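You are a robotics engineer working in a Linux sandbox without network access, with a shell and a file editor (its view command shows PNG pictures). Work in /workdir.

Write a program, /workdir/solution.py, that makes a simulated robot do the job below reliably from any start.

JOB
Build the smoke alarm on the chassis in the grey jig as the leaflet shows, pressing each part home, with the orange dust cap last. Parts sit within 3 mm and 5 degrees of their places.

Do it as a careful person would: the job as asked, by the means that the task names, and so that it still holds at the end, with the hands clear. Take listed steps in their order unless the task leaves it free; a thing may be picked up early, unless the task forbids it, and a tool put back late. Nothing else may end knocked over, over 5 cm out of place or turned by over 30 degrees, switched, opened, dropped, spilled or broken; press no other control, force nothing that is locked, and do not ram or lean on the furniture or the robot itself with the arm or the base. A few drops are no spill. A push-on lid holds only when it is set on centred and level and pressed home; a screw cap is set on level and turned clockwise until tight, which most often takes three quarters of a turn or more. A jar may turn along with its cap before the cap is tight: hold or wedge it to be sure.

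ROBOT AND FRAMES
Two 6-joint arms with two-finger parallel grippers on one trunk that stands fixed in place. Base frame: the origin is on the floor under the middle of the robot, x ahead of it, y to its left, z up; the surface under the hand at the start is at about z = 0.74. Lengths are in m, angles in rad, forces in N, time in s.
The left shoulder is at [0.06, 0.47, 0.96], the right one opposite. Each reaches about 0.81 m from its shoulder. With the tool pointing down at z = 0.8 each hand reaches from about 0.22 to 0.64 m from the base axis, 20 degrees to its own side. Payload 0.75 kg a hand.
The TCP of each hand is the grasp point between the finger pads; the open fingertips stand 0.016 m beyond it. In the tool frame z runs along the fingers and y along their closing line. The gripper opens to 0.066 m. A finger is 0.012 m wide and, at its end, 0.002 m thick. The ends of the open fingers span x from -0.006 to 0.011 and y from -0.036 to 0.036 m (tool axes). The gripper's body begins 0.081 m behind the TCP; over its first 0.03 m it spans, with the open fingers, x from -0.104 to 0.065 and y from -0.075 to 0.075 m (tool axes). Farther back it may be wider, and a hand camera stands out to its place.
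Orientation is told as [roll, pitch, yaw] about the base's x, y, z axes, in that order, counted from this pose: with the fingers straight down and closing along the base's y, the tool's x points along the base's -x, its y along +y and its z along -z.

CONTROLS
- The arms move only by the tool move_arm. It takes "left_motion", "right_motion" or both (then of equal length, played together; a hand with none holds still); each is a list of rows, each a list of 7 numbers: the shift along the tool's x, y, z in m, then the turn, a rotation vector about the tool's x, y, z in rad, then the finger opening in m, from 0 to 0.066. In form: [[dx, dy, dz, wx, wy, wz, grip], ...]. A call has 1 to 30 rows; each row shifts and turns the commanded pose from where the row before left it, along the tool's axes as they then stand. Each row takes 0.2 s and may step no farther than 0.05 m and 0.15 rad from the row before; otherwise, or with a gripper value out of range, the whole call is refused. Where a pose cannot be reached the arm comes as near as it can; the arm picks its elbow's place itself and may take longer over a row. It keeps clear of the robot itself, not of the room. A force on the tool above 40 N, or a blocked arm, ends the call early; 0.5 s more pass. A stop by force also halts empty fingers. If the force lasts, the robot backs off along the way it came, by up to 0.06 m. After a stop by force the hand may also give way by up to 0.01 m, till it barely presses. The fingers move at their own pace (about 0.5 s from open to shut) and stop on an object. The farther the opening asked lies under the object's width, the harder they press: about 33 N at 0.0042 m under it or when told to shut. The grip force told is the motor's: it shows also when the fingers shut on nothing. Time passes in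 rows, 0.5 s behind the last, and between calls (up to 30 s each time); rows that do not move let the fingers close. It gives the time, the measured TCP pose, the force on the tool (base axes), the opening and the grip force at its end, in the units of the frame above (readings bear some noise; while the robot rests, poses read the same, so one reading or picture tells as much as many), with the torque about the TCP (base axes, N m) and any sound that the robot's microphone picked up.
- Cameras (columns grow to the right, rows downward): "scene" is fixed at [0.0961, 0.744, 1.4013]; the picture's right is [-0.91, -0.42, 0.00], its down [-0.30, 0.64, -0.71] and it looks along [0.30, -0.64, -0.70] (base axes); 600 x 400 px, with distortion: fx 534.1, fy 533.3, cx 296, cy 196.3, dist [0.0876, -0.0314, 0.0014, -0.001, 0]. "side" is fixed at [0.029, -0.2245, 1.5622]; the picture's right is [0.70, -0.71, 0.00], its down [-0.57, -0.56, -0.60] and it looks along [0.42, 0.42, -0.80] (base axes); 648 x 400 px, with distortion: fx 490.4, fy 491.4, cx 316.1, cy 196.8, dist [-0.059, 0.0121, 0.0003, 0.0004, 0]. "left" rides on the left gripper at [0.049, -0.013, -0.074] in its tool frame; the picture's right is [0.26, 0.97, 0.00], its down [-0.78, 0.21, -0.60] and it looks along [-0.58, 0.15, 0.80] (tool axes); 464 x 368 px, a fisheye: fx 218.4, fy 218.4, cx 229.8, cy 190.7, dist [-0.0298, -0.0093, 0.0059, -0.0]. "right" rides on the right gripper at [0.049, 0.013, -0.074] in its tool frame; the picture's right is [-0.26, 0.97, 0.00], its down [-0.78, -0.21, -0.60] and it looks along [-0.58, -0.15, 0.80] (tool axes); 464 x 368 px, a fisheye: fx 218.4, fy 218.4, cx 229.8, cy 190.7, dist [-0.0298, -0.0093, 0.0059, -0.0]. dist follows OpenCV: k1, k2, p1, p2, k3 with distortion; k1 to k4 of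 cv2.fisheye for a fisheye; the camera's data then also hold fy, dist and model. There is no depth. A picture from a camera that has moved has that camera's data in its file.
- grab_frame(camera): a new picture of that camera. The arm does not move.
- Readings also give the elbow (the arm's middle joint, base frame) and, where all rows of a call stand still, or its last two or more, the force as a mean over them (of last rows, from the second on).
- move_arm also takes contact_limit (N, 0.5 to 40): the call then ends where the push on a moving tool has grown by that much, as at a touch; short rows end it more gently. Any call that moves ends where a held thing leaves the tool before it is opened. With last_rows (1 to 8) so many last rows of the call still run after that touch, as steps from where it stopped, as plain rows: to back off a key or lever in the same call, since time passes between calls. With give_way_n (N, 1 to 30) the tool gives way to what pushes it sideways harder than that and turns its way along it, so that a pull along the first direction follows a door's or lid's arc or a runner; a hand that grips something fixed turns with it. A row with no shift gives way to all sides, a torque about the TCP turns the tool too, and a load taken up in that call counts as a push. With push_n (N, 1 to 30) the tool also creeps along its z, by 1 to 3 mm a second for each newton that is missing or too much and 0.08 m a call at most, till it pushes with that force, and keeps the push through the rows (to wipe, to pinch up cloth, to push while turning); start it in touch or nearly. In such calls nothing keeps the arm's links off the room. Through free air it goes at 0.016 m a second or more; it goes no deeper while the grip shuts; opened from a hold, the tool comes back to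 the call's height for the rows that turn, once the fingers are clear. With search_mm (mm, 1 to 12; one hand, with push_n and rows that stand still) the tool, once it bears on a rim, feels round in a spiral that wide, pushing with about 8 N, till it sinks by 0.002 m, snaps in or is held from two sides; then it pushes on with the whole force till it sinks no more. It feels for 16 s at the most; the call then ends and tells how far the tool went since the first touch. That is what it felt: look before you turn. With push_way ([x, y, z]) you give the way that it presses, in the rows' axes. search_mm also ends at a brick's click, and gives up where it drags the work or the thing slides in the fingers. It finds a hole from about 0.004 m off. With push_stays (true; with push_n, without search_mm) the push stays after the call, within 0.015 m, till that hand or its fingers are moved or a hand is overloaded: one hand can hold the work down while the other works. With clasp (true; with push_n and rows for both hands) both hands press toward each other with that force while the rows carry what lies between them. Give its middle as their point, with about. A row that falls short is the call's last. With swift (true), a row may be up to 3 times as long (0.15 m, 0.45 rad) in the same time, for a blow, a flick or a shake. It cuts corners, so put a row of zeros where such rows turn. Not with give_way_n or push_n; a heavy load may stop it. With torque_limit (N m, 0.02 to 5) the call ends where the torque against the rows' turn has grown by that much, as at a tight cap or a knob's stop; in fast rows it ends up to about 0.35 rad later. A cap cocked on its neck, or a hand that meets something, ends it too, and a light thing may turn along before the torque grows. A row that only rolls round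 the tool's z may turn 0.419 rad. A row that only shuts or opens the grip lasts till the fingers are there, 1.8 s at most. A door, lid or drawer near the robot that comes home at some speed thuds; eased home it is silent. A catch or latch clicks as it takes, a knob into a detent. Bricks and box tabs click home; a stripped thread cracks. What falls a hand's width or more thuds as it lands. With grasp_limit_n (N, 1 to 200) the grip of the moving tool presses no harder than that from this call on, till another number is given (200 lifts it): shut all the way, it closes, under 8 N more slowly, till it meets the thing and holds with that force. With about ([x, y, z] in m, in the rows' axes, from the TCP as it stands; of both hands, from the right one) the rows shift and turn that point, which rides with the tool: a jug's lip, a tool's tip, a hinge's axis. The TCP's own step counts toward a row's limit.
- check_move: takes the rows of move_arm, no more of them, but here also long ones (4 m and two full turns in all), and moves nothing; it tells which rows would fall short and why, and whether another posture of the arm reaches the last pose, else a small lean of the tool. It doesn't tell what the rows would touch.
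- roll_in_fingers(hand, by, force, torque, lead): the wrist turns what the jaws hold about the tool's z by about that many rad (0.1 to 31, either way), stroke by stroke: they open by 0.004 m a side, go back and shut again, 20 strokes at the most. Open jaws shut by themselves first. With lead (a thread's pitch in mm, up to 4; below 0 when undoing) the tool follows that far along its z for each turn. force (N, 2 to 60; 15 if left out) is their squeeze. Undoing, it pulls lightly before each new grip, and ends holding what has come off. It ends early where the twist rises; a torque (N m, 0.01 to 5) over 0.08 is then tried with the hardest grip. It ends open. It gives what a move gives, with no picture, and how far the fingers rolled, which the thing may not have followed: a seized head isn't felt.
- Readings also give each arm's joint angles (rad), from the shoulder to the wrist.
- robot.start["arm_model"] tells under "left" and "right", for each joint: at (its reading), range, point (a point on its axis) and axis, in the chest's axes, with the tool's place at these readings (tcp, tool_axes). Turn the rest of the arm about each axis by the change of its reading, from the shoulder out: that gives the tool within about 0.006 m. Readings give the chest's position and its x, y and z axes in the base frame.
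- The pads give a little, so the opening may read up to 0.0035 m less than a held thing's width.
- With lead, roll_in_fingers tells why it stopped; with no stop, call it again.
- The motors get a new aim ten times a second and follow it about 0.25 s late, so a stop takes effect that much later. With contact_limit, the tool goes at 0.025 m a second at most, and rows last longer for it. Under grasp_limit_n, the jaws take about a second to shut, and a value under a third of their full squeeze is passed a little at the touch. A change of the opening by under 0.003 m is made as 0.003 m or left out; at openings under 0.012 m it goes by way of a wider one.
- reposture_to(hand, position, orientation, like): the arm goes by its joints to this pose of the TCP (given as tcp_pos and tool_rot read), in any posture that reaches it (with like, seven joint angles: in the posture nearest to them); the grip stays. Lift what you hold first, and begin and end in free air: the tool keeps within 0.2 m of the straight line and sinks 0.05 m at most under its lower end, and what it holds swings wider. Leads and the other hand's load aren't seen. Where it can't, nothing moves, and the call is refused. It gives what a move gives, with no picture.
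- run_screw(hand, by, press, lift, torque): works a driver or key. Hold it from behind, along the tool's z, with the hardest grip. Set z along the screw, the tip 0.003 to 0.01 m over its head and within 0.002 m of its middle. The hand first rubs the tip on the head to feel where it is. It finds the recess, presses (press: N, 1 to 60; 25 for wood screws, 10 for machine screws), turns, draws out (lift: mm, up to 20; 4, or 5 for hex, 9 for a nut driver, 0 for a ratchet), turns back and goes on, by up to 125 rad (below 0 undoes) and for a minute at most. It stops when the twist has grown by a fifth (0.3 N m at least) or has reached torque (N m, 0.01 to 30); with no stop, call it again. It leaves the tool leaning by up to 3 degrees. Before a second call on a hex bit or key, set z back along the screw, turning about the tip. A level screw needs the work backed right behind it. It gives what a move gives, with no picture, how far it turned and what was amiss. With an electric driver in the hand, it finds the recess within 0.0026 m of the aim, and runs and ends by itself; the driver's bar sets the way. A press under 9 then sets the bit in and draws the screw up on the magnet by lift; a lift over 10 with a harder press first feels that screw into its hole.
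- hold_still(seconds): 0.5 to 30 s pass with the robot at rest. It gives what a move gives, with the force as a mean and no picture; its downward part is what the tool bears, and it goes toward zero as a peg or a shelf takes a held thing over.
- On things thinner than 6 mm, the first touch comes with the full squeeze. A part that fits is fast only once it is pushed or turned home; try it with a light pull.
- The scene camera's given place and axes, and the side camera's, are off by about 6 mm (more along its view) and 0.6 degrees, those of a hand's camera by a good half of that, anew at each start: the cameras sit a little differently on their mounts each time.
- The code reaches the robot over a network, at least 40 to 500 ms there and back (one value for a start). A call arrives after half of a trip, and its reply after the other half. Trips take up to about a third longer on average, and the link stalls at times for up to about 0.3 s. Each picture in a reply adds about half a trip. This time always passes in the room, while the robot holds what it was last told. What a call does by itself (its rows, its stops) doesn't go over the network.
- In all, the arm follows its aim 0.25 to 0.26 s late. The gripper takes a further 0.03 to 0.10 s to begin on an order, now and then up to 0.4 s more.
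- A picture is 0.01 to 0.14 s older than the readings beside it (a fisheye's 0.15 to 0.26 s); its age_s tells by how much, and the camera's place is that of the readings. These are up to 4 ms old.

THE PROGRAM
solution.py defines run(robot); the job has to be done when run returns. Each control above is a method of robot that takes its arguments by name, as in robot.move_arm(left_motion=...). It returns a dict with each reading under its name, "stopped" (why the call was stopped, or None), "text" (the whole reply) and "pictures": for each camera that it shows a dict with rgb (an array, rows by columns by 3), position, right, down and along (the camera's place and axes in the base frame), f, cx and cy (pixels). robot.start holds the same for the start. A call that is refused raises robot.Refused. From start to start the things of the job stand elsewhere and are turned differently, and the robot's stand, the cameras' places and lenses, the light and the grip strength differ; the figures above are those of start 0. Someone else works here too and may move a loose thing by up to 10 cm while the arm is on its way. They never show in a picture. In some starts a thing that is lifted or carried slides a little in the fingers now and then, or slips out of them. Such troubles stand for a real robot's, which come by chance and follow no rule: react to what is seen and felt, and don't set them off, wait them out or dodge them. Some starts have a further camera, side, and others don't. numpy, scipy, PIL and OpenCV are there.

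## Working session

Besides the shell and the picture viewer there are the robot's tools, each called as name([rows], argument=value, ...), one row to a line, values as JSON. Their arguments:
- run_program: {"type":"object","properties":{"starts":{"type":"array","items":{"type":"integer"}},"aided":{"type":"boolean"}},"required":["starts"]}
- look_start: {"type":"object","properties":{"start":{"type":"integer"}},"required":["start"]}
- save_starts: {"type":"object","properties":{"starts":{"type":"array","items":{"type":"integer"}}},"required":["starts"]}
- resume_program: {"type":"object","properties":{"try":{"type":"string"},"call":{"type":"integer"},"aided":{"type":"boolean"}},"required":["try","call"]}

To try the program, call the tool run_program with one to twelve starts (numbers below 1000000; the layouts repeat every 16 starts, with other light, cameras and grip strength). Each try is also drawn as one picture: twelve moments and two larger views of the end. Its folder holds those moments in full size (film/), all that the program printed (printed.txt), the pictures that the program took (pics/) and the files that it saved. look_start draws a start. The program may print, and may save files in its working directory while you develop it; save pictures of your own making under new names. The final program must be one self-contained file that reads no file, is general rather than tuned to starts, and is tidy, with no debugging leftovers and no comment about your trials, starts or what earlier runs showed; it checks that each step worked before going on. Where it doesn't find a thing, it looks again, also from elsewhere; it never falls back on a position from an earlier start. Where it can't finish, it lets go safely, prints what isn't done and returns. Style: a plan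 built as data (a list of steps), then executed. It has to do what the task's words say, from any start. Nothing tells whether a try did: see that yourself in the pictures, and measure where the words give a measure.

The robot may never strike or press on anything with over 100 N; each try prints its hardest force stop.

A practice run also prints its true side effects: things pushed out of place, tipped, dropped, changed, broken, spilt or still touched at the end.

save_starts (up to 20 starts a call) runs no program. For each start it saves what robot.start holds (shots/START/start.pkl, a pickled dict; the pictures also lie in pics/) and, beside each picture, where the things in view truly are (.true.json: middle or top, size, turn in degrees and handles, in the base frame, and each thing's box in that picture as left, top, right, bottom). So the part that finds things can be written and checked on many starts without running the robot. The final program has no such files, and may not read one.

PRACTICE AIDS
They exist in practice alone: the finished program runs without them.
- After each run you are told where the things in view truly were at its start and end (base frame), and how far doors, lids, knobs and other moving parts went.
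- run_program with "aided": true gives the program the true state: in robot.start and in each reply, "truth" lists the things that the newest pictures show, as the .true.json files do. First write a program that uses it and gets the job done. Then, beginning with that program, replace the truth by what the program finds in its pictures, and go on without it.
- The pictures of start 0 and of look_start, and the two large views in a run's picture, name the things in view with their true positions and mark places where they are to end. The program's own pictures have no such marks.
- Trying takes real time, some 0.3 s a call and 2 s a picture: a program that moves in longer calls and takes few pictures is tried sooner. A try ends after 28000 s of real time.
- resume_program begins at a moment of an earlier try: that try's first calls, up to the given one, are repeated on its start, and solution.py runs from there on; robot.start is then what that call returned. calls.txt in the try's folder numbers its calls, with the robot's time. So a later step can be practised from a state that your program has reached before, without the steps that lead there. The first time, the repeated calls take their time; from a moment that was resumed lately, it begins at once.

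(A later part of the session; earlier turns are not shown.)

```bash
cd /workdir; ls; wc -l src/*.py; cat src/e_hand.py
```

```text
build.py
cal.py
cam.py
dev.py
ex1.py
ex2.py
ex3.py
ex4.py
explore_base.py
fT.pkl
ffit.py
ffit2.py
fits
fp.json
fv.py
fw.py
fz.py
geo.py
kin.py
lay.py
mem.log
models0.py
models1.py
mont.py
o1.txt
o2.txt
obs.pkl
obs.py
par_board.json
par_chassis.json
par_cover.json
pics
pv.py
ren.py
rp.py
runs
sheet.py
shots
show.py
solution.py
src
src_bak_0525
src_bak_0730
start0
sub.py
sv.py
t1.py
t10.py
t11.py
t12.py
t13.py
t14.py
t15.py
t16.py
t17.py
t18.py
t19.py
t2.py
t20.py
t20.sh
t21.py
t22.py
t23.py
t24.py
t25.py
t26.py
t27.py
t28.py
t29.py
t3.py
t30.py
t31.py
t32.py
t33.py
t34.py
t35.py
t36.py
t37.py
t38.py
t39.py
t4.py
t40.py
t41.py
t42.py
t43.py
t44.py
t45.py
t46.py
t47.py
t48.py
t49.py
t5.py
t50.py
t51.py
t52.py
t53.py
t54.py
t55.py
t56.py
t57.py
t58.py
t59.py
t6.py
t60.py
t61.py
t62.py
t63.py
t64.py
t7.py
t8.py
t9.py
tg.sh
tq.sh
tr.py
trace.txt
v
x0.py
x1.py
x2.py
x3.py
x4.py
x5.py
x6.py
x7.py
   152 src/a_geometry.py
   463 src/b_vision.py
   186 src/c_models.py
   222 src/d_world.py
   276 src/e_hand.py
   169 src/f_planner.py
   118 src/g_survey.py
    93 src/h_bench.py
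   206 src/i_scout.py
   412 src/j_fitter.py
  2297 total
from d_world import *  # dev

# ---------------------------------------------------------------- arms

TIPS = frame(p=(0.0025, 0, 0.016))
OUTPOSTS = np.array([(0, 0, 0), (0, 0, -216)] + [(x, y, -112) for x in (-106, 62) for y in (-75, 75)]) * MM
KEEP_OUT = np.array([0.215, 0.208] + [0.17] * 4)
STIFFNESS = np.array([43.0, 265, 227, 10, 37, 10])
ARM_DOUBT = np.r_[[0.04] * 6, [0.002, 0.002, 0.002, 0.004, 0.004, 0.004], [0.006] * 3, [0.002] * 3, [0.004] * 3]
ZEROS, PLAY, BASE_SHIFT, LENS_SHIFT, LENS_TURN = slice(6), slice(6, 12), slice(12, 15), slice(15, 18), slice(18, 21)


class Setback(Exception):
    """Something did not go as planned; the step is taken up again."""


def lead(q, heading):
    """How far the command has to lie from the joints to outweigh gravity, and friction along the heading."""
    elbow = UPPER_ARM @ ry(q[1])[0]
    hand = 0.8 * FOREARM * np.sin(q[1] + q[2]) + 0.06
    sag = np.array([0, 0.005 + 0.0275 * (elbow + hand), 0.03 * hand, 0, 0, 0])
    return (np.array([4.0, 0, 0, 2.5, 2, 4]) * 1e-3 + 0.7 * sag) * heading - sag


class Hand:
    """One arm with its gripper and camera. Its frame lies between the fingertips.

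    The errors are those of the joints' zeros, the joints' play, the base's place and the camera's mount.
    """

    def __init__(self, robot, belief, side):
        self.robot, self.belief, self.side = robot, belief, side
        self.errors = np.zeros(len(ARM_DOUBT))
        belief.join(self, np.diag(ARM_DOUBT ** 2))
        self.grip, self.held, self.pinch, self.snapped = OPEN, None, None, False
        self.stopped = None
        self.read(robot.start)
        self.command = self.joints + lead(self.joints, 0)
        self.mount, self.looks = inv(forward(side, self.joints)) @ View(robot.start["pictures"][side]).stated, 1
        self.fingers = Thing(belief, Kind("fingers", finger_solids(OPEN)))
        self.fingers.put(inv(self.mount) @ TIPS, spread(3 * MM, 0.4), self)
        self.last_seen_at = self.joints

    def read(self, reply):
        R = Rotation.from_euler("xyz", reply[self.side + "_tool_rot"]).as_matrix() @ DOWN
        self.joints = inverse(self.side, frame(R, reply[self.side + "_tcp_pos"]))[0]
        self.gap = reply[self.side + "_finger_gap"]
        self.force, self.posture = np.array(reply[self.side + "_ft_force"]), list(reply[self.side + "_joint angles"])
        self.listen(reply)

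    def listen(self, reply):
        self.snapped |= any(sound in str(reply.get("heard")) for sound in ("snap", "click"))

    def correct(self, change):
        self.errors = self.errors + change

    def lens_on_tool(self, errors):
        return self.mount @ frame(expm(errors[LENS_TURN]), errors[LENS_SHIFT])

    def camera(self, joints=None, errors=None):
        joints = self.joints if joints is None else joints
        errors = self.errors if errors is None else errors
        tool = forward(self.side, joints + errors[ZEROS] + errors[PLAY])
        return shifted(tool @ self.lens_on_tool(errors), errors[BASE_SHIFT])

    def pose(self, joints=None):
        return self.camera(joints) @ self.fingers.pose

    def solve(self, T):
        """The joint readings at which the hand is at T, and the reach that this takes."""
        tool = shifted(T @ inv(self.lens_on_tool(self.errors) @ self.fingers.pose), -self.errors[BASE_SHIFT])
        joints, reach = inverse(self.side, tool, 0.599)
        return joints - self.errors[ZEROS] - self.errors[PLAY], reach

    def strain(self, T, spare=0.0):
        """A cost for the posture at T: infinite without that much reach to spare, and high near the limits."""
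        q, reach = self.solve(T)
        q = np.moveaxis(q, -1, 0)
        from_trunk = (T[..., 0, :3] @ OUTPOSTS.T + T[..., 0, 3:] - KEEP_OUT).min(-1) - spare / 2
        allowed = ((reach < 0.596 - spare) & (reach > 0.24 + spare) & (q[1] < 1.21 - 3 * spare) & (from_trunk > 0)
                   & (np.abs(q[3]) < 2.1 - 10 * spare) & (np.abs(q[4] - 1.15) < 1 - 6 * spare)
                   & (np.abs(q[5]) < 3 - 10 * spare))
        cost = (np.maximum(reach - 0.565, 0) / 0.018) ** 2 + (np.maximum(0.33 - reach, 0) / 0.06) ** 2
        cost += (np.maximum(q[1] - 1.1, 0) / 0.04) ** 2 + (np.maximum(0.5 - q[4], 0) / 0.25) ** 2
        cost += 0.05 * q[5] ** 2 + 0.2 * q[3] ** 2 + (np.maximum(0.015 - from_trunk, 0) / 0.006) ** 2
        return np.where(allowed, cost, np.inf)

    def look(self):
        self.listen(reply := self.robot.grab_frame(camera=self.side))
        picture = reply["pictures"][self.side]
        self.looks += 1
        mount, pivot = inv(forward(self.side, self.joints)) @ View(picture).stated, self.mount[:3, 3]
        self.mount = moved(self.mount, step_to(mount, self.mount, pivot) / self.looks, pivot)
        view = View(picture, self)
        kept = 0.85 * np.exp(-np.abs(view.joints - self.last_seen_at).sum() / 0.7)
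        play = np.arange(self.slot.start, self.slot.stop)[PLAY]
        self.errors[PLAY] *= kept
        self.belief.covariance[play] *= kept
        self.belief.covariance[:, play] *= kept
        self.belief.covariance[play, play] += (1 - kept ** 2) * ARM_DOUBT[PLAY] ** 2
        self.joints = self.last_seen_at = view.joints
        self.fingers.solids = view.fingers
        trace_view(view)  # dev
        return view

    def find_fingers(self, view):
        """Shifts the model of the fingers until it covers the dark part of the picture."""
        grey = view.rgb.max(-1)
        dark = np.where(grey < 0.45 * np.percentile(grey[view.lens.clear], 75), 1, -2) * view.lens.clear

        def overlap(pose):
            return dark[Canvas(view, (0, 0, *view.lens.size), 1).draw([(view.fingers, pose)]).face > 0].sum()

        pose = stated = inv(self.mount) @ TIPS
        for stride in np.array([5, 4, 3, 3, 2, 2, 1, 1]) * MM:
            for axis in pose[:3, :3].T:
                pose = max((shifted(pose, axis * stride * way) for way in (0, -1, 1)), key=overlap)
        self.fingers.put(pose, spread(2 * MM, 0.4), self)
        self.errors[LENS_SHIFT] = stated[:3, 3] - pose[:3, 3]

    def follow(self, path, still=1, free=True):
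        """Plays a path of joint readings. In free air, what a joint is left short of is learnt."""
        commands, at, heading = [self.command], self.joints, np.zeros(6)
        for q in path:
            moving = np.abs(q - at) > 6e-4
            heading, at = np.where(moving, np.sign(q - at), heading), np.where(moving, q, at)
            commands.append(np.where(moving, q + lead(q, heading), commands[-1]))
        before = self.joints
        ran = self.play(commands[1:] + commands[-1:] * still)
        ran = ran and not (free and norm(self.force) > 27)
        if free and ran:
            share = 1.0 if norm(at - before) > 0.15 else 0.6
            self.command = self.command + share * np.abs(heading) * (self.joints - at)
        trace_move(self, before, path, commands, heading, not ran, free)  # dev
        if free and not ran:
            raise Setback(self.stopped or "a hand did not get where it was sent")

    def play(self, commands, **options):
        """Sends joint commands as rows; tells whether they all ran."""
        rows = []
        for a, b in zip([self.command] + commands, commands):
            for pieces in itertools.count(1):
                poses = [forward(self.side, q) for q in np.linspace(a, b, pieces + 1)]
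                steps = [inv(A) @ B for A, B in zip(poses, poses[1:])]
                steps = np.array([np.r_[step[:3, 3], logm(step[:3, :3])] for step in steps])
                if norm(steps[:, :3]).max() < 0.049 and norm(steps[:, 3:]).max() < 0.148:
                    break
            rows += [[*map(float, step), self.grip] for step in steps]
        for first in range(0, len(rows), 30):
            try:
                reply = self.robot.move_arm(**{self.side + "_motion": rows[first:first + 30]}, **options)
            except self.robot.Refused as refusal:
                raise Setback(f"a move was refused: {refusal}") from refusal
            self.read(reply)
            trace_reply(reply)  # dev
            self.stopped = reply["stopped"]
            if reply["stopped"] or "out of reach" in reply["text"]:
                self.command = self.joints + (0 if reply["stopped"] else lead(self.joints, 0))
                return False
        self.command = commands[-1]
        return True

    def line(self, start, goal, stride):
        """Joint readings that take the tips along a straight line while the wrist turns evenly."""
        a, b = self.pose(start), goal
        end = self.solve(goal)[0]
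        count = int(max(norm(b[:3, 3] - a[:3, 3]) / stride, norm(end - start) / 0.135)) + 1
        path = []
        for share in np.arange(1, count + 1) / count:
            q = start + share * (end - start)
            on_line = frame(self.pose(q)[:3, :3], a[:3, 3] + share * (b[:3, 3] - a[:3, 3]))
            bent, reach = self.solve(on_line)
            path.append(bent if 0.25 < reach < 0.598 and np.abs(bent - q).max() < 0.4 else q)
        return path

    def go(self, *poses, stride=0.035, **options):
        path = [self.joints]
        for T in poses:
            path += self.line(path[-1], T, stride)
        if norm(self.pose(path[-2])[:3, 3] - poses[-1][:3, 3]) > 0.008 or norm(path[-1] - path[-2]) > 0.04:
            path[-1:] = [path[-2] + share * (path[-1] - path[-2]) for share in (0.65, 0.92, 1)]
        self.follow(path[1:], **options)

    def lag(self):
        return forward(self.side, self.command)[:3, 3] - forward(self.side, self.joints)[:3, 3]

    def lower(self, aim, tolerance, gate=0.0, point=(0, 0, 0), radius=0.0, watch=None):
        """Creeps down to the pose that aim gives, or until the hand is held up.

        The point has to be in line within the tolerance as it passes the gate, a height over the aim, and less
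        so above and below it. The joints stick and jump, so the steps are small and the wrist alone steers.
        """
        start, height = self.lag(), np.inf
        for count in range(70):
            if watch and count % 2 and height > gate - 5 * MM:
                watch()
            pivot, lag = apply(self.pose(), point), self.lag() - start
            error = step_to(aim(), self.pose(), pivot)
            height, off = -error[2], norm(error[[0, 1, 5]] * (1, 1, radius))
            allowed = tolerance * (1 + count / 40) + 0.15 * abs(height - gate)
            trace("    creep", count, (-error[:3] / MM).round(1), error[5] / DEG, "lag", (lag / MM).round(1), self.force)  # dev
            held_up = lag[2] < (-12 if height > gate + 3 * MM else -8) * MM or norm(lag[:2]) > 12 * MM
            if held_up or height < 0.5 * MM and off < allowed:
                break
            sink = min(np.clip(0.25 * abs(height - gate), MM, 3 * MM), height + 0.3 * MM) * (off < allowed)
            command = inverse(self.side, raised(forward(self.side, self.command), -sink))[0]
            if off > 0.6 * (allowed if height < gate else tolerance):
                wrist = jacobian(self.pose, self.joints, pivot)[[0, 1, 5], 3:]
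                command[3:] += 0.5 * np.linalg.solve(wrist.T @ wrist + 1e-3 * np.eye(3), wrist.T @ error[[0, 1, 5]])
            if not self.play([command] * 2):
                raise Setback(self.stopped or "a pose was out of reach")

    def press(self, force, point=(0, 0, 0)):
        """Pushes down at a point of the hand's frame by commanding the soft joints past it, and eases off."""
        strain = -force * jacobian(self.pose, self.joints, apply(self.pose(), point))[2] / STIFFNESS
        end = self.joints + lead(self.joints, np.tanh(strain / 0.01)) + strain
        self.play(list(np.linspace(self.command, end, 9)[1:]) + [end] * 2)
        trace("press", force, self.force)  # dev
        self.relax()

    def seek(self, force):
        """Feels round in a spiral for the socket on whose rim the held part stands, and pushes it in.

        The spiral leaves the command at an unknown place, so the arm is then told anew to be where it is.
        """
        way = -forward(self.side, self.joints)[2, :3]
        self.play([self.command] * 3, push_n=force, search_mm=4, push_way=way.tolist())
        trace("seek", force, self.force, self.snapped)  # dev
        self.command = self.joints + lead(self.joints, 0)
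        tool = forward(self.side, self.command)
        turn = Rotation.from_matrix(tool[:3, :3] @ DOWN.T).as_euler("xyz")
        with contextlib.suppress(self.robot.Refused):
            self.read(self.robot.reposture_to(hand=self.side, position=tool[:3, 3].tolist(), orientation=turn.tolist(),
                                              like=self.posture))
            trace("reposture", self.lag() / MM, self.force)  # dev

    def relax(self):
        self.play(list(np.linspace(self.command, self.joints + lead(self.joints, 0), 4)[1:]))

    def set_grip(self, opening, **options):
        self.grip = float(np.clip(opening, 0, OPEN))
        self.play([self.command] * 2, **options)

    def grips(self):
        return max(self.pinch.width - self.pinch.give, 1.2 * MM) < self.gap < self.pinch.width + 2.5 * MM

    def check_grip(self):
        if not self.grips():
            raise Setback(f"the {self.held.name} has left the fingers")

    def in_camera(self, covariance, drop=0.0):
        """A covariance in the hand's axes, and a further deviation up or down, in the camera's axes."""
        axes, up = np.kron(np.eye(2), self.fingers.pose[:3, :3]), np.r_[self.camera()[2, :3], 0, 0, 0]
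        return axes @ covariance @ axes.T + np.outer(up, up) * drop ** 2

    def take(self, part):
        """Notes the part as held: the pads have squared it and pushed it to their middle."""
        pose, closing = inv(self.pose()) @ part.pose, np.eye(3)[1]
        across = pose[:3, self.pinch.axis]
        if self.pinch.round:
            across = closing - pose[:3, 2] * pose[1, 2]
        pinched = apply(pose, self.pinch.point)
        pose = moved(pose, np.r_[0, -pinched[1], 0, logm(swing(across * np.sign(across[1]), closing))], pinched)
        part.put(self.fingers.pose @ pose, self.in_camera(spread([MM, 0.4 * MM, MM], [1.5, 3, 1.5])), self)
        self.held = part

    def let_go(self, covariance):
        part, self.held = self.held, None
        part.put(part.world_pose(), covariance)

    def in_hand(self):
        return inv(self.fingers.pose) @ self.held.pose

    def pose_for(self, target):
        """Where the hand has to be for what it holds to be at the target."""
        return target @ inv(self.in_hand())
```

```bash
cd /workdir; cat src/j_fitter.py
```

```text
from i_scout import *  # dev

# ---------------------------------------------------------------- the plan


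@dataclass
class Step:
    """One part to fit, with its lengths in mm and its forces in N.

    The seat is in the carrier's frame. The part meets its socket `travel` above the seat and is above
    all that it goes over from `clear` on. It is pushed in while it is held, with one force after another.
    If that does not bring it home, it is pressed at `top`, by fingertips `straddle` apart.
    """
    kind: Kind
    carrier: Kind
    seat: tuple
    travel: float
    clear: float
    pushes: tuple
    top: tuple = ()
    straddle: float = 0
    snaps: bool = True
    lying: bool = False

    def __post_init__(self):
        self.seat = frame(rx(-np.pi / 2 * self.lying), np.array(self.seat) * MM)
        self.travel, self.clear, self.straddle = self.travel * MM, self.clear * MM, self.straddle * MM
        self.top = np.array(self.top) * MM
        self.lean = (23 if self.pushes is FIRM else 45) * DEG


LIGHT, FIRM = (8,), (13, 20, 27)
PLAN = [
    Step(BOARD, CHASSIS, (0, 0, 20.5), travel=6, clear=9, pushes=(), top=(0, 0, 5.5)),
    Step(SENSOR, BOARD, (0, -6.8, 1.6), travel=4, clear=4, pushes=FIRM, top=(0, 0, 16)),
    Step(EMITTER, BOARD, (0, 6.8, 1.6), travel=4, clear=14, pushes=FIRM, top=(0, 0, 16)),
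    Step(CELL, BOARD, (-30.5, 0, 10.7), travel=9, clear=12, pushes=FIRM, top=(0, -8, 0), lying=True),
    Step(HORN, BOARD, (30.6, 0, 1.6), travel=4, clear=4, pushes=FIRM, top=(0, 0, 14)),
    Step(CHAMBER, BOARD, (0, 0, 1.6), travel=3, clear=17, pushes=FIRM, top=(0, 0, 25.7)),
    Step(SCREEN, CHAMBER, (0, 0, 2.2), travel=23, clear=24, pushes=LIGHT, top=(0, 0, 19), straddle=34.5, snaps=False),
    Step(PIPE, CHASSIS, (19.55, -33.85, 16.8), travel=12.4, clear=13, pushes=LIGHT, snaps=False),
    Step(PLUNGER, CHASSIS, (-19.55, -33.85, 16.8), travel=12.4, clear=13, pushes=LIGHT, snaps=False),
    Step(COVER, CHASSIS, (0, 0, 17.4), travel=6.5, clear=33, pushes=LIGHT, top=(0, 0, 49)),
    Step(CAP, COVER, (0, 0, 30), travel=19, clear=19, pushes=LIGHT, top=(0, 0, 20.8)),
]

# ---------------------------------------------------------------- taking parts and fitting them

SLIDE = spread([MM, 0.15 * MM, MM], [1, 4, 1])
AIMS = np.array([(0, 0), (0, 0), (1.2, 0), (-1.2, 0), (0, 1), (0, -1), (2.2, 0), (-2.2, 0)]) * MM


class Fitter(Scout):
    def __init__(self, robot):
        super().__init__(robot, [step.kind for step in PLAN])
        self.shunned, self.presses, self.misses, self.pressed_fully = [], 0, 0, False

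    def seat(self, step):
        return self.things[step.carrier].pose @ step.seat

    def offset(self, step):
        """The part's shift from its seat in the base's axes, and the angle between them."""
        pose, seat = self.things[step.kind].world_pose(), self.seat(step)
        angle = norm(logm(step.kind.alike(pose)[:, :3, :3] @ seat[:3, :3].T)).min()
        return pose[:3, 3] - seat[:3, 3], angle_between(pose[:3, 2], seat[:3, 2]) if step.kind.round else angle

    def height(self, step):
        return self.offset(step)[0][2]

    def sits(self, step, high, aside=2.8 * MM):
        """Whether the part is in its socket, at most that high over its seat."""
        shift, angle = self.offset(step)
        level = angle * min(step.kind.radius, 0.04) < high or step.kind.slender and angle < 20 * DEG
        return norm(shift[:2]) < aside and -max(step.travel, 6 * MM) < shift[2] < high and level

    def heard_snap(self):
        return any(hand.snapped for hand in self.hands)

    # Taking and setting down

    def pick(self, part, transfer):
        hand, pinch = transfer.hand, transfer.pinch

        def aim(height=0.0):
            return raised(part.pose @ transfer.grasp, height)

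        def watch():
            if not hand.look().observe(part, self.near(part.middle)):
                raise Setback(f"the {part.name} is not where it was")

        hand.grip = pinch.opening
        top = apply(part.pose, part.kind.points)[:, 2].max() - aim()[2, 3]
        self.travel(hand, aim(top + 0.025))
        watch()
        hand.go(aim(top + 0.008), stride=0.006, still=2)
        watch()
        self.shunned.append(aim())
        hand.lower(lambda: aim(0.005), 1.5 * MM, radius=0.015)
        hand.look().observe(part, self.near(part.middle))
        hand.lower(aim, 0.8 * MM, radius=0.015)
        hand.set_grip(0, grasp_limit_n=pinch.squeeze)
        trace("gripped", hand.gap / MM, "hand in part", (inv(part.pose) @ hand.pose())[:3, 3] / MM, (aim()[:3, 3] - hand.pose()[:3, 3]) / MM, "lean", lean_of(hand.pose()) / DEG)  # dev
        hand.pinch = pinch
        if not hand.grips():
            raise Setback(f"the fingers missed the {part.name}")
        hand.take(part)
        hand.look().observe(part, self.near(hand.pose()[:3, 3]))
        hand.go(raised(hand.pose(), 0.03), stride=0.01)
        try:
            self.gauge(hand, hand.in_camera(SLIDE, MM))
        except Setback:
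            hand.check_grip()
            self.gauge_again(hand)

    def gauge(self, hand, leeway):
        """Measures how the part lies in the fingers."""
        part, view = hand.held, hand.look()
        hand.check_grip()
        for slide in leeway, hand.in_camera(12 * SLIDE, 4 * MM):
            fit = view.match(part, self.near(hand.pose()[:3, 3]), slide)
            if fit.edges >= (0.45 if view.shift(part, fit) < 2 else 0.6) and fit.colour > 0.3:
                self.belief.widen(part, slide)
                view.accept(part, fit)
                trace("in hand", apply(hand.in_hand(), hand.pinch.point) / MM, hand.in_hand()[:3, 2], hand.gap / MM); trace_truth(self, part)  # dev
                return
        raise Setback(f"the {part.name} has turned in the fingers")

    def has_slid(self, hand, view):
        """Whether the picture suggests that the part has moved in the fingers."""
        part = hand.held
        hand.check_grip()
        fit = view.match(part, self.near(hand.pose()[:3, 3]), hand.in_camera(SLIDE, 2 * MM))
        trace("SLID?", view.shift(part, fit), fit.edges)  # dev
        return view.shift(part, fit) > 2.5 or fit.edges < 0.4

    def gauge_again(self, hand):
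        """Measures the part in the fingers over a plain patch of the table."""
        spots = self.free_spots(0.03)
        poses = frame(hand.pose()[:3, :3], spots + 0.045 * UP)
        sight = hand.pose()[:3, 3] - hand.camera()[:3, 3]
        poses[:, :2, 3] += sight[:2] / sight[2] * 0.053
        cost = posture_cost(hand, poses, self.relief(), OPEN) + 10 * norm(spots - hand.pose()[:3, 3])
        if np.isfinite(cost).any():
            self.travel(hand, poses[cost.argmin()])
        self.gauge(hand, hand.in_camera(2 * SLIDE, 3 * MM))

    def release(self, hand):
        """Opens as widely as there is room for, and lifts the fingers clear of the part."""
        part, relief, opening = hand.held, self.relief(), hand.pinch.opening
        while opening > hand.pinch.width + RELEASE and relief.clearance(hand.pose(), finger_cloud(opening), 3) < 0:
            opening -= 2 * MM
        hand.relax()
        hand.let_go(spread(MM, 2))
        hand.set_grip(opening)
        top = apply(part.pose, part.kind.points)[:, 2].max()
        hand.go(raised(hand.pose(), max(top - hand.pose()[2, 3], 0) + 0.02), stride=0.008, free=False)

    def put_down(self, hand, stops):
        """Sets the held part down at the easiest of the stops or, if it can reach none, on any free patch."""
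        kind, relief, opening = hand.held.kind, self.relief(), hand.pinch.width + RELEASE
        turns = [rz(yaw * DEG) @ R @ hand.in_hand()[:3, :3] for R in (hand.pose()[:3, :3], DOWN) for yaw in range(0, 360, 60)]
        anyhow = [frame(R, (*(spot - R @ kind.middle)[:2], TABLE - (kind.points @ R[2]).min()))
                  for spot in self.free_spots(kind.radius + 0.018) for R in turns]
        for poses in [pose for stop in stops for pose in kind.alike(stop)], anyhow:
            poses = hand.pose_for(np.reshape(poses, (-1, 4, 4)))
            gap = np.maximum(TABLE + MM - lowest(poses, finger_cloud(opening)), 0)
            poses[:, 2, 3] += gap
            cost = posture_cost(hand, poses, relief, opening) + (gap / (1.5 * MM)) ** 2
            if (cost < 50).any():
                pose, target = poses[cost.argmin()], poses[cost.argmin()] @ hand.in_hand()
                trace("put down", kind.name, pose[:3, 3] / MM, gap[cost.argmin()] / MM, cost.min())  # dev
                break
        else:
            raise Setback(f"there is no place for the {kind.name}")
        self.travel(hand, raised(pose, 0.02))
        with contextlib.suppress(Setback):
            if self.has_slid(hand, hand.look()):
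                self.gauge(hand, hand.in_camera(2 * SLIDE, 3 * MM))
        hand.go(raised(hand.pose_for(target), 0.007), stride=0.006, still=2)
        hand.lower(lambda: raised(hand.pose_for(target), -3 * MM), 3 * MM, 3 * MM, hand.in_hand()[:3, 3])
        self.release(hand)

    def free_spots(self, radius, without=None):
        """Places on the table near the chassis with nothing within the radius."""
        bare = cv2.erode(self.open_table.astype(np.uint8), disc(radius / PITCH / 2 + 2)) > 0
        spots = GRID[::6, ::6][bare[::6, ::6]]
        spots = spots[(np.abs(spots - (0.42, self.base.middle[1], TABLE)) < (0.16, 0.24, 1)).all(1)]
        spots = spots[spots[:, 0] > self.table_edge() + 0.045]
        return spots[self.relief(without).height(spots, int(radius / MM)) < TABLE + MM]

    def stops(self, part, downs):
        """Poses on free patches of the table where the part could be taken anew."""
        kind, spots = part.kind, self.free_spots(part.kind.radius + 0.018, part)
        chosen = list(spots[np.argsort(norm(spots - (0.33, 0, TABLE)))[:1]])
        while 0 < len(chosen) < min(9, len(spots)):
            chosen.append(spots[norm(spots[:, None] - chosen).min(1).argmax()])
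        return [kind.resting(np.array(down), yaw, spot) for spot in chosen for down in set(map(tuple, downs))
                for yaw in ([0] if kind.round and down[2] else np.arange(0, 360, 22.5) * DEG)]

    def fetch(self, step):
        """Picks the part up, and sets it down again at a stop if it cannot go in as it is held."""
        part = self.things[step.kind]
        down = part.nearest_rest()[0]
        stops = self.stops(part, [down, part.kind.rests[0], ON_BACK if down is ON_HEAD else STANDING])
        transfer = plan_transfer(self.hands, part, self.seat(step), step.lean, stops, self.relief(part), self.shunned)
        if transfer is None:
            raise Setback(f"no hand can take the {part.name}")
        self.pick(part, transfer)
        if transfer.stop is not None:
            self.put_down(transfer.hand, [transfer.stop])
            self.shunned.pop()

    # Fitting

    def insert(self, hand, step):
        """Lowers the held part into its socket and lets go; if it stays on the rim, lifts it for another try."""
        seats = step.kind.alike(self.seat(step))
        cost = fitting_cost(hand, hand.pose_for(seats), self.relief(), hand.pinch, step.lean)
        trace("fitting cost", cost.min(), "lean", lean_of(hand.pose_for(seats[cost.argmin()])) / DEG)  # dev
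        if not cost.min() < 100:
            raise Setback(f"the {step.kind.name} cannot go in as it is held")
        spin = inv(self.seat(step)) @ seats[cost.argmin()]
        sight = hand.pose_for(seats[cost.argmin()]) @ inv(hand.fingers.pose)
        aside = rz(np.arctan2(sight[1, 2], sight[0, 2])) @ np.r_[AIMS[self.misses % len(AIMS)], 0]

        def aim(height):
            return shifted(hand.pose_for(self.seat(step) @ spin), aside + height * UP)

        def watch():
            self.observe_alarm(view := hand.look(), self.base.middle)
            hand.check_grip()
            trace("OFFSET", self.offset(step)[0] / MM, self.offset(step)[1] / DEG, hand.snapped); trace_truth(self, hand.held)  # dev
            return view

        self.travel(hand, aim(step.clear + 0.024))
        if self.has_slid(hand, watch()):
            self.gauge_again(hand)
            self.travel(hand, aim(step.clear + 0.024))
            watch()
        hand.go(aim(step.clear + 0.01), stride=0.006, still=2)
        watch()
        trace("DESCEND", aside / MM)  # dev
        foot, hand.snapped = hand.in_hand()[:3, 3], False
        hand.lower(lambda: aim(-4 * MM), 0.5 * MM, step.travel + 5 * MM, foot, 0 if step.kind.round else step.kind.radius, watch)
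        hand.relax()
        watch()
        if self.height(step) < step.travel + 4 * MM and self.push_in(hand, step):
            self.presses, self.pressed_fully = 0, False
            return self.release(hand)
        self.misses += 1
        hand.go(raised(hand.pose(), step.clear + 0.015 - self.height(step)), stride=0.006, free=False)
        if self.misses % 2:
            self.gauge_again(hand)

    def push_in(self, hand, step):
        """Presses the held part, and feels round for the socket if it stands high; tells whether it may be let go."""
        highest = ((2 if step.pushes is FIRM else 3) + 0.4 * min(self.misses, 5)) * MM

        def is_in(leeway=0.0):
            return hand.snapped or self.height(step) < highest + leeway

        def push(move, *arguments):
            move(*arguments)
            self.observe_alarm(hand.look(), self.base.middle)
            hand.check_grip()
            trace("DEPTH", self.offset(step)[0] / MM, hand.snapped); trace_truth(self, hand.held)  # dev

        for count, force in enumerate(step.pushes):
            if not hand.snapped and (count == 0 or is_in(MM)):
                push(hand.press, force, hand.in_hand()[:3, 3])
            if count == 0 and not is_in():
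                push(hand.seek, 1.25 * force)
        return is_in()

    def press_home(self, step):
        """Presses on the part with the fingertips, harder and harder until it snaps or they slip."""
        part = self.things[step.kind]
        spin, lean = np.meshgrid(np.arange(0, 360, 15) * DEG, np.arange(-30, 31, 5) * DEG)
        poses = frame(rz(spin) @ ry(lean) @ DOWN, apply(part.pose, step.top) + 2 * MM * UP).reshape(-1, 4, 4)
        relief = self.relief(part)
        cost = np.array([posture_cost(hand, poses, relief, step.straddle) + 3 * (lean.ravel() / 0.3) ** 2
                         + 0.2 * norm(hand.solve(poses)[0] - hand.joints) for hand in self.hands])
        index, best = np.unravel_index(cost.argmin(), cost.shape)
        hand, R = self.hands[index], poses[best, :3, :3]
        corner = np.array([-4 * MM * np.clip(R[2, 0] / 0.1, -1, 1), 0, 0])

        def aim(height):
            top = step.kind.alike(part.pose) @ np.r_[step.top, 1]
            return frame(R, top[top[:, 2].argmax(), :3] + height * UP - R @ corner)

        hand.grip = step.straddle
        self.presses += 1
        self.travel(hand, aim(0.022))
        self.observe_alarm(hand.look(), self.base.middle)
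        hand.go(aim(0.008), stride=0.006, still=2)
        self.observe_alarm(hand.look(), self.base.middle)
        hand.lower(lambda: aim(-5 * MM), 0.8 * MM, 6 * MM, corner)
        touch = hand.pose()[:3, 3]
        trace("tip at", (touch - aim(0)[:3, 3]) / MM, "lean", lean_of(hand.pose()) / DEG)  # dev
        for force in (13, 20, 26, 32) if step.snaps else (10,):
            if not hand.snapped and norm((hand.pose()[:3, 3] - touch)[:2]) < 0.2 * step.kind.radius + MM:
                hand.press(force, corner)
                self.pressed_fully |= force > 30
                trace("tip at", (hand.pose()[:3, 3] - aim(0)[:3, 3]) / MM, hand.snapped)  # dev
        hand.relax()
        hand.go(raised(hand.pose(), 0.03), stride=0.01, free=False)

    def stands_deep(self, step):
        """Whether a slender part stands on the bottom of its socket rather than on the rim, by views from the side."""
        part, lines, votes = self.things[step.kind], [-UP], 0
        pose, middle = part.pose, apply(self.seat(step), step.kind.middle)
        while abs(votes) < 2 and len(lines) < 4:
            view = self.look_at(middle, 0.05, unlike=lines)
            lines.append(view.sight(middle))
            self.observe_alarm(view, middle)
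            proofs = []
            for height in 0, step.travel:
                part.tie(self.base, raised(self.seat(step), height), spread([0.4 * MM, 0.4 * MM, 0.8 * MM], 1.5))
                proofs.append(view.match(part, self.near(self.base.middle, 0.03)).proof)
            votes += 1 if proofs[0] > max(proofs[1], 0.3) else -1
            trace("DEEP?", proofs, np.arccos(-lines[-1][2]) / DEG); trace_truth(self, part)  # dev
        part.put(pose, spread(2 * MM, 4))
        return votes > 0

    def settle(self, step):
        """Notes the part as fitted; from now on it goes with its carrier."""
        part = self.things[step.kind]
        part.fitted = True
        part.tie(self.things[step.carrier], self.seat(step), spread([0.6 * MM, 0.6 * MM, 0.2 * MM], [0.2, 0.2, 1.5]))
        trace("DONE", step.kind.name, self.heard_snap()); trace_truth(self, part)  # dev

    def recover(self):
        """Gets the hands clear, and sets down what one of them still holds."""
        for hand in self.hands:
            if hand in self.parked:
                continue
            hand.set_grip(hand.grip)
            if hand.held and not hand.grips():
                part = hand.held
                hand.let_go(spread(8 * MM, 20))
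                part.pose = part.kind.resting(part.kind.rests[0], 0, part.middle, self.support(part.kind, part.middle))
            if not hand.held and hand.grip == 0 and hand.gap > 2 * MM:
                hand.set_grip(hand.gap + RELEASE)
            hand.go(raised(hand.pose(), max(TABLE + 0.07 - hand.pose()[2, 3], 0.01)), stride=0.01, free=False)
            if hand.held:
                self.put_down(hand, self.stops(hand.held, hand.held.kind.rests[:2]))

    def advance(self, step):
        """Makes the one move that the part's state calls for, and notes if that has brought it home."""
        part = self.things[step.kind]
        if part.holder:
            self.insert(part.holder, step)
        elif step.kind.slender and part.pose is not None and self.sits(step, 8 * MM, 5 * MM) and self.stands_deep(step):
            return self.settle(step)
        else:
            self.find(part)
            if (not step.snaps or self.pressed_fully and self.presses > 1) and self.sits(step, 2.8 * MM):
                return self.settle(step)
            if not self.sits(step, 7 * MM) or not (self.heard_snap() or step.top.size and self.presses < 2):
                for hand in self.hands:
                    hand.snapped = False
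                return self.fetch(step)
            if not self.heard_snap():
                self.press_home(step)
        if self.heard_snap() and not part.holder and self.sits(step, 7 * MM, 4 * MM):
            self.settle(step)

    def fit(self, step):
        self.shunned, self.presses, self.misses, self.pressed_fully = [], 0, 0, False
        for hand in self.hands:
            hand.snapped = False
        self.persist(lambda: self.advance(step), lambda: self.things[step.kind].fitted, 20)

    def persist(self, move, done, tries):
        """Repeats a move until it has done its work, recovering from each setback."""
        reason = "it took too many moves"
        for _ in range(tries):
            try:
                move()
            except (Setback, np.linalg.LinAlgError, cv2.error) as setback:
                reason = setback
                trace("SETBACK", setback, "" if isinstance(setback, Setback) else traceback.format_exc())  # dev
                with contextlib.suppress(Setback):
                    self.recover()
            if done():
                return
        raise Setback(reason)

    def withdraw(self):
        """Leaves the hands empty and clear."""
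        with contextlib.suppress(Setback):
            if any(hand.held for hand in self.hands):
                self.recover()
        for hand in self.hands:
            with contextlib.suppress(Setback):
                if hand.held:
                    self.release(hand)
                self.park(hand)


def run(robot):
    robot = Spy(robot)  # dev
    fitter = Fitter(robot)
    try:
        fitter.persist(fitter.survey, lambda: fitter.open_table is not None, 3)
        fitter.fit = dev_fit(fitter); PLAN[:] = dev_plan(fitter, PLAN)  # dev
        for step in PLAN:
            fitter.fit(step)
    except Setback as reason:
        print(f"Stopped, because {reason}. Not fitted:", ", ".join(p.name for p in fitter.parts if not p.fitted))
    fitter.withdraw()
    trace_end()  # dev
```

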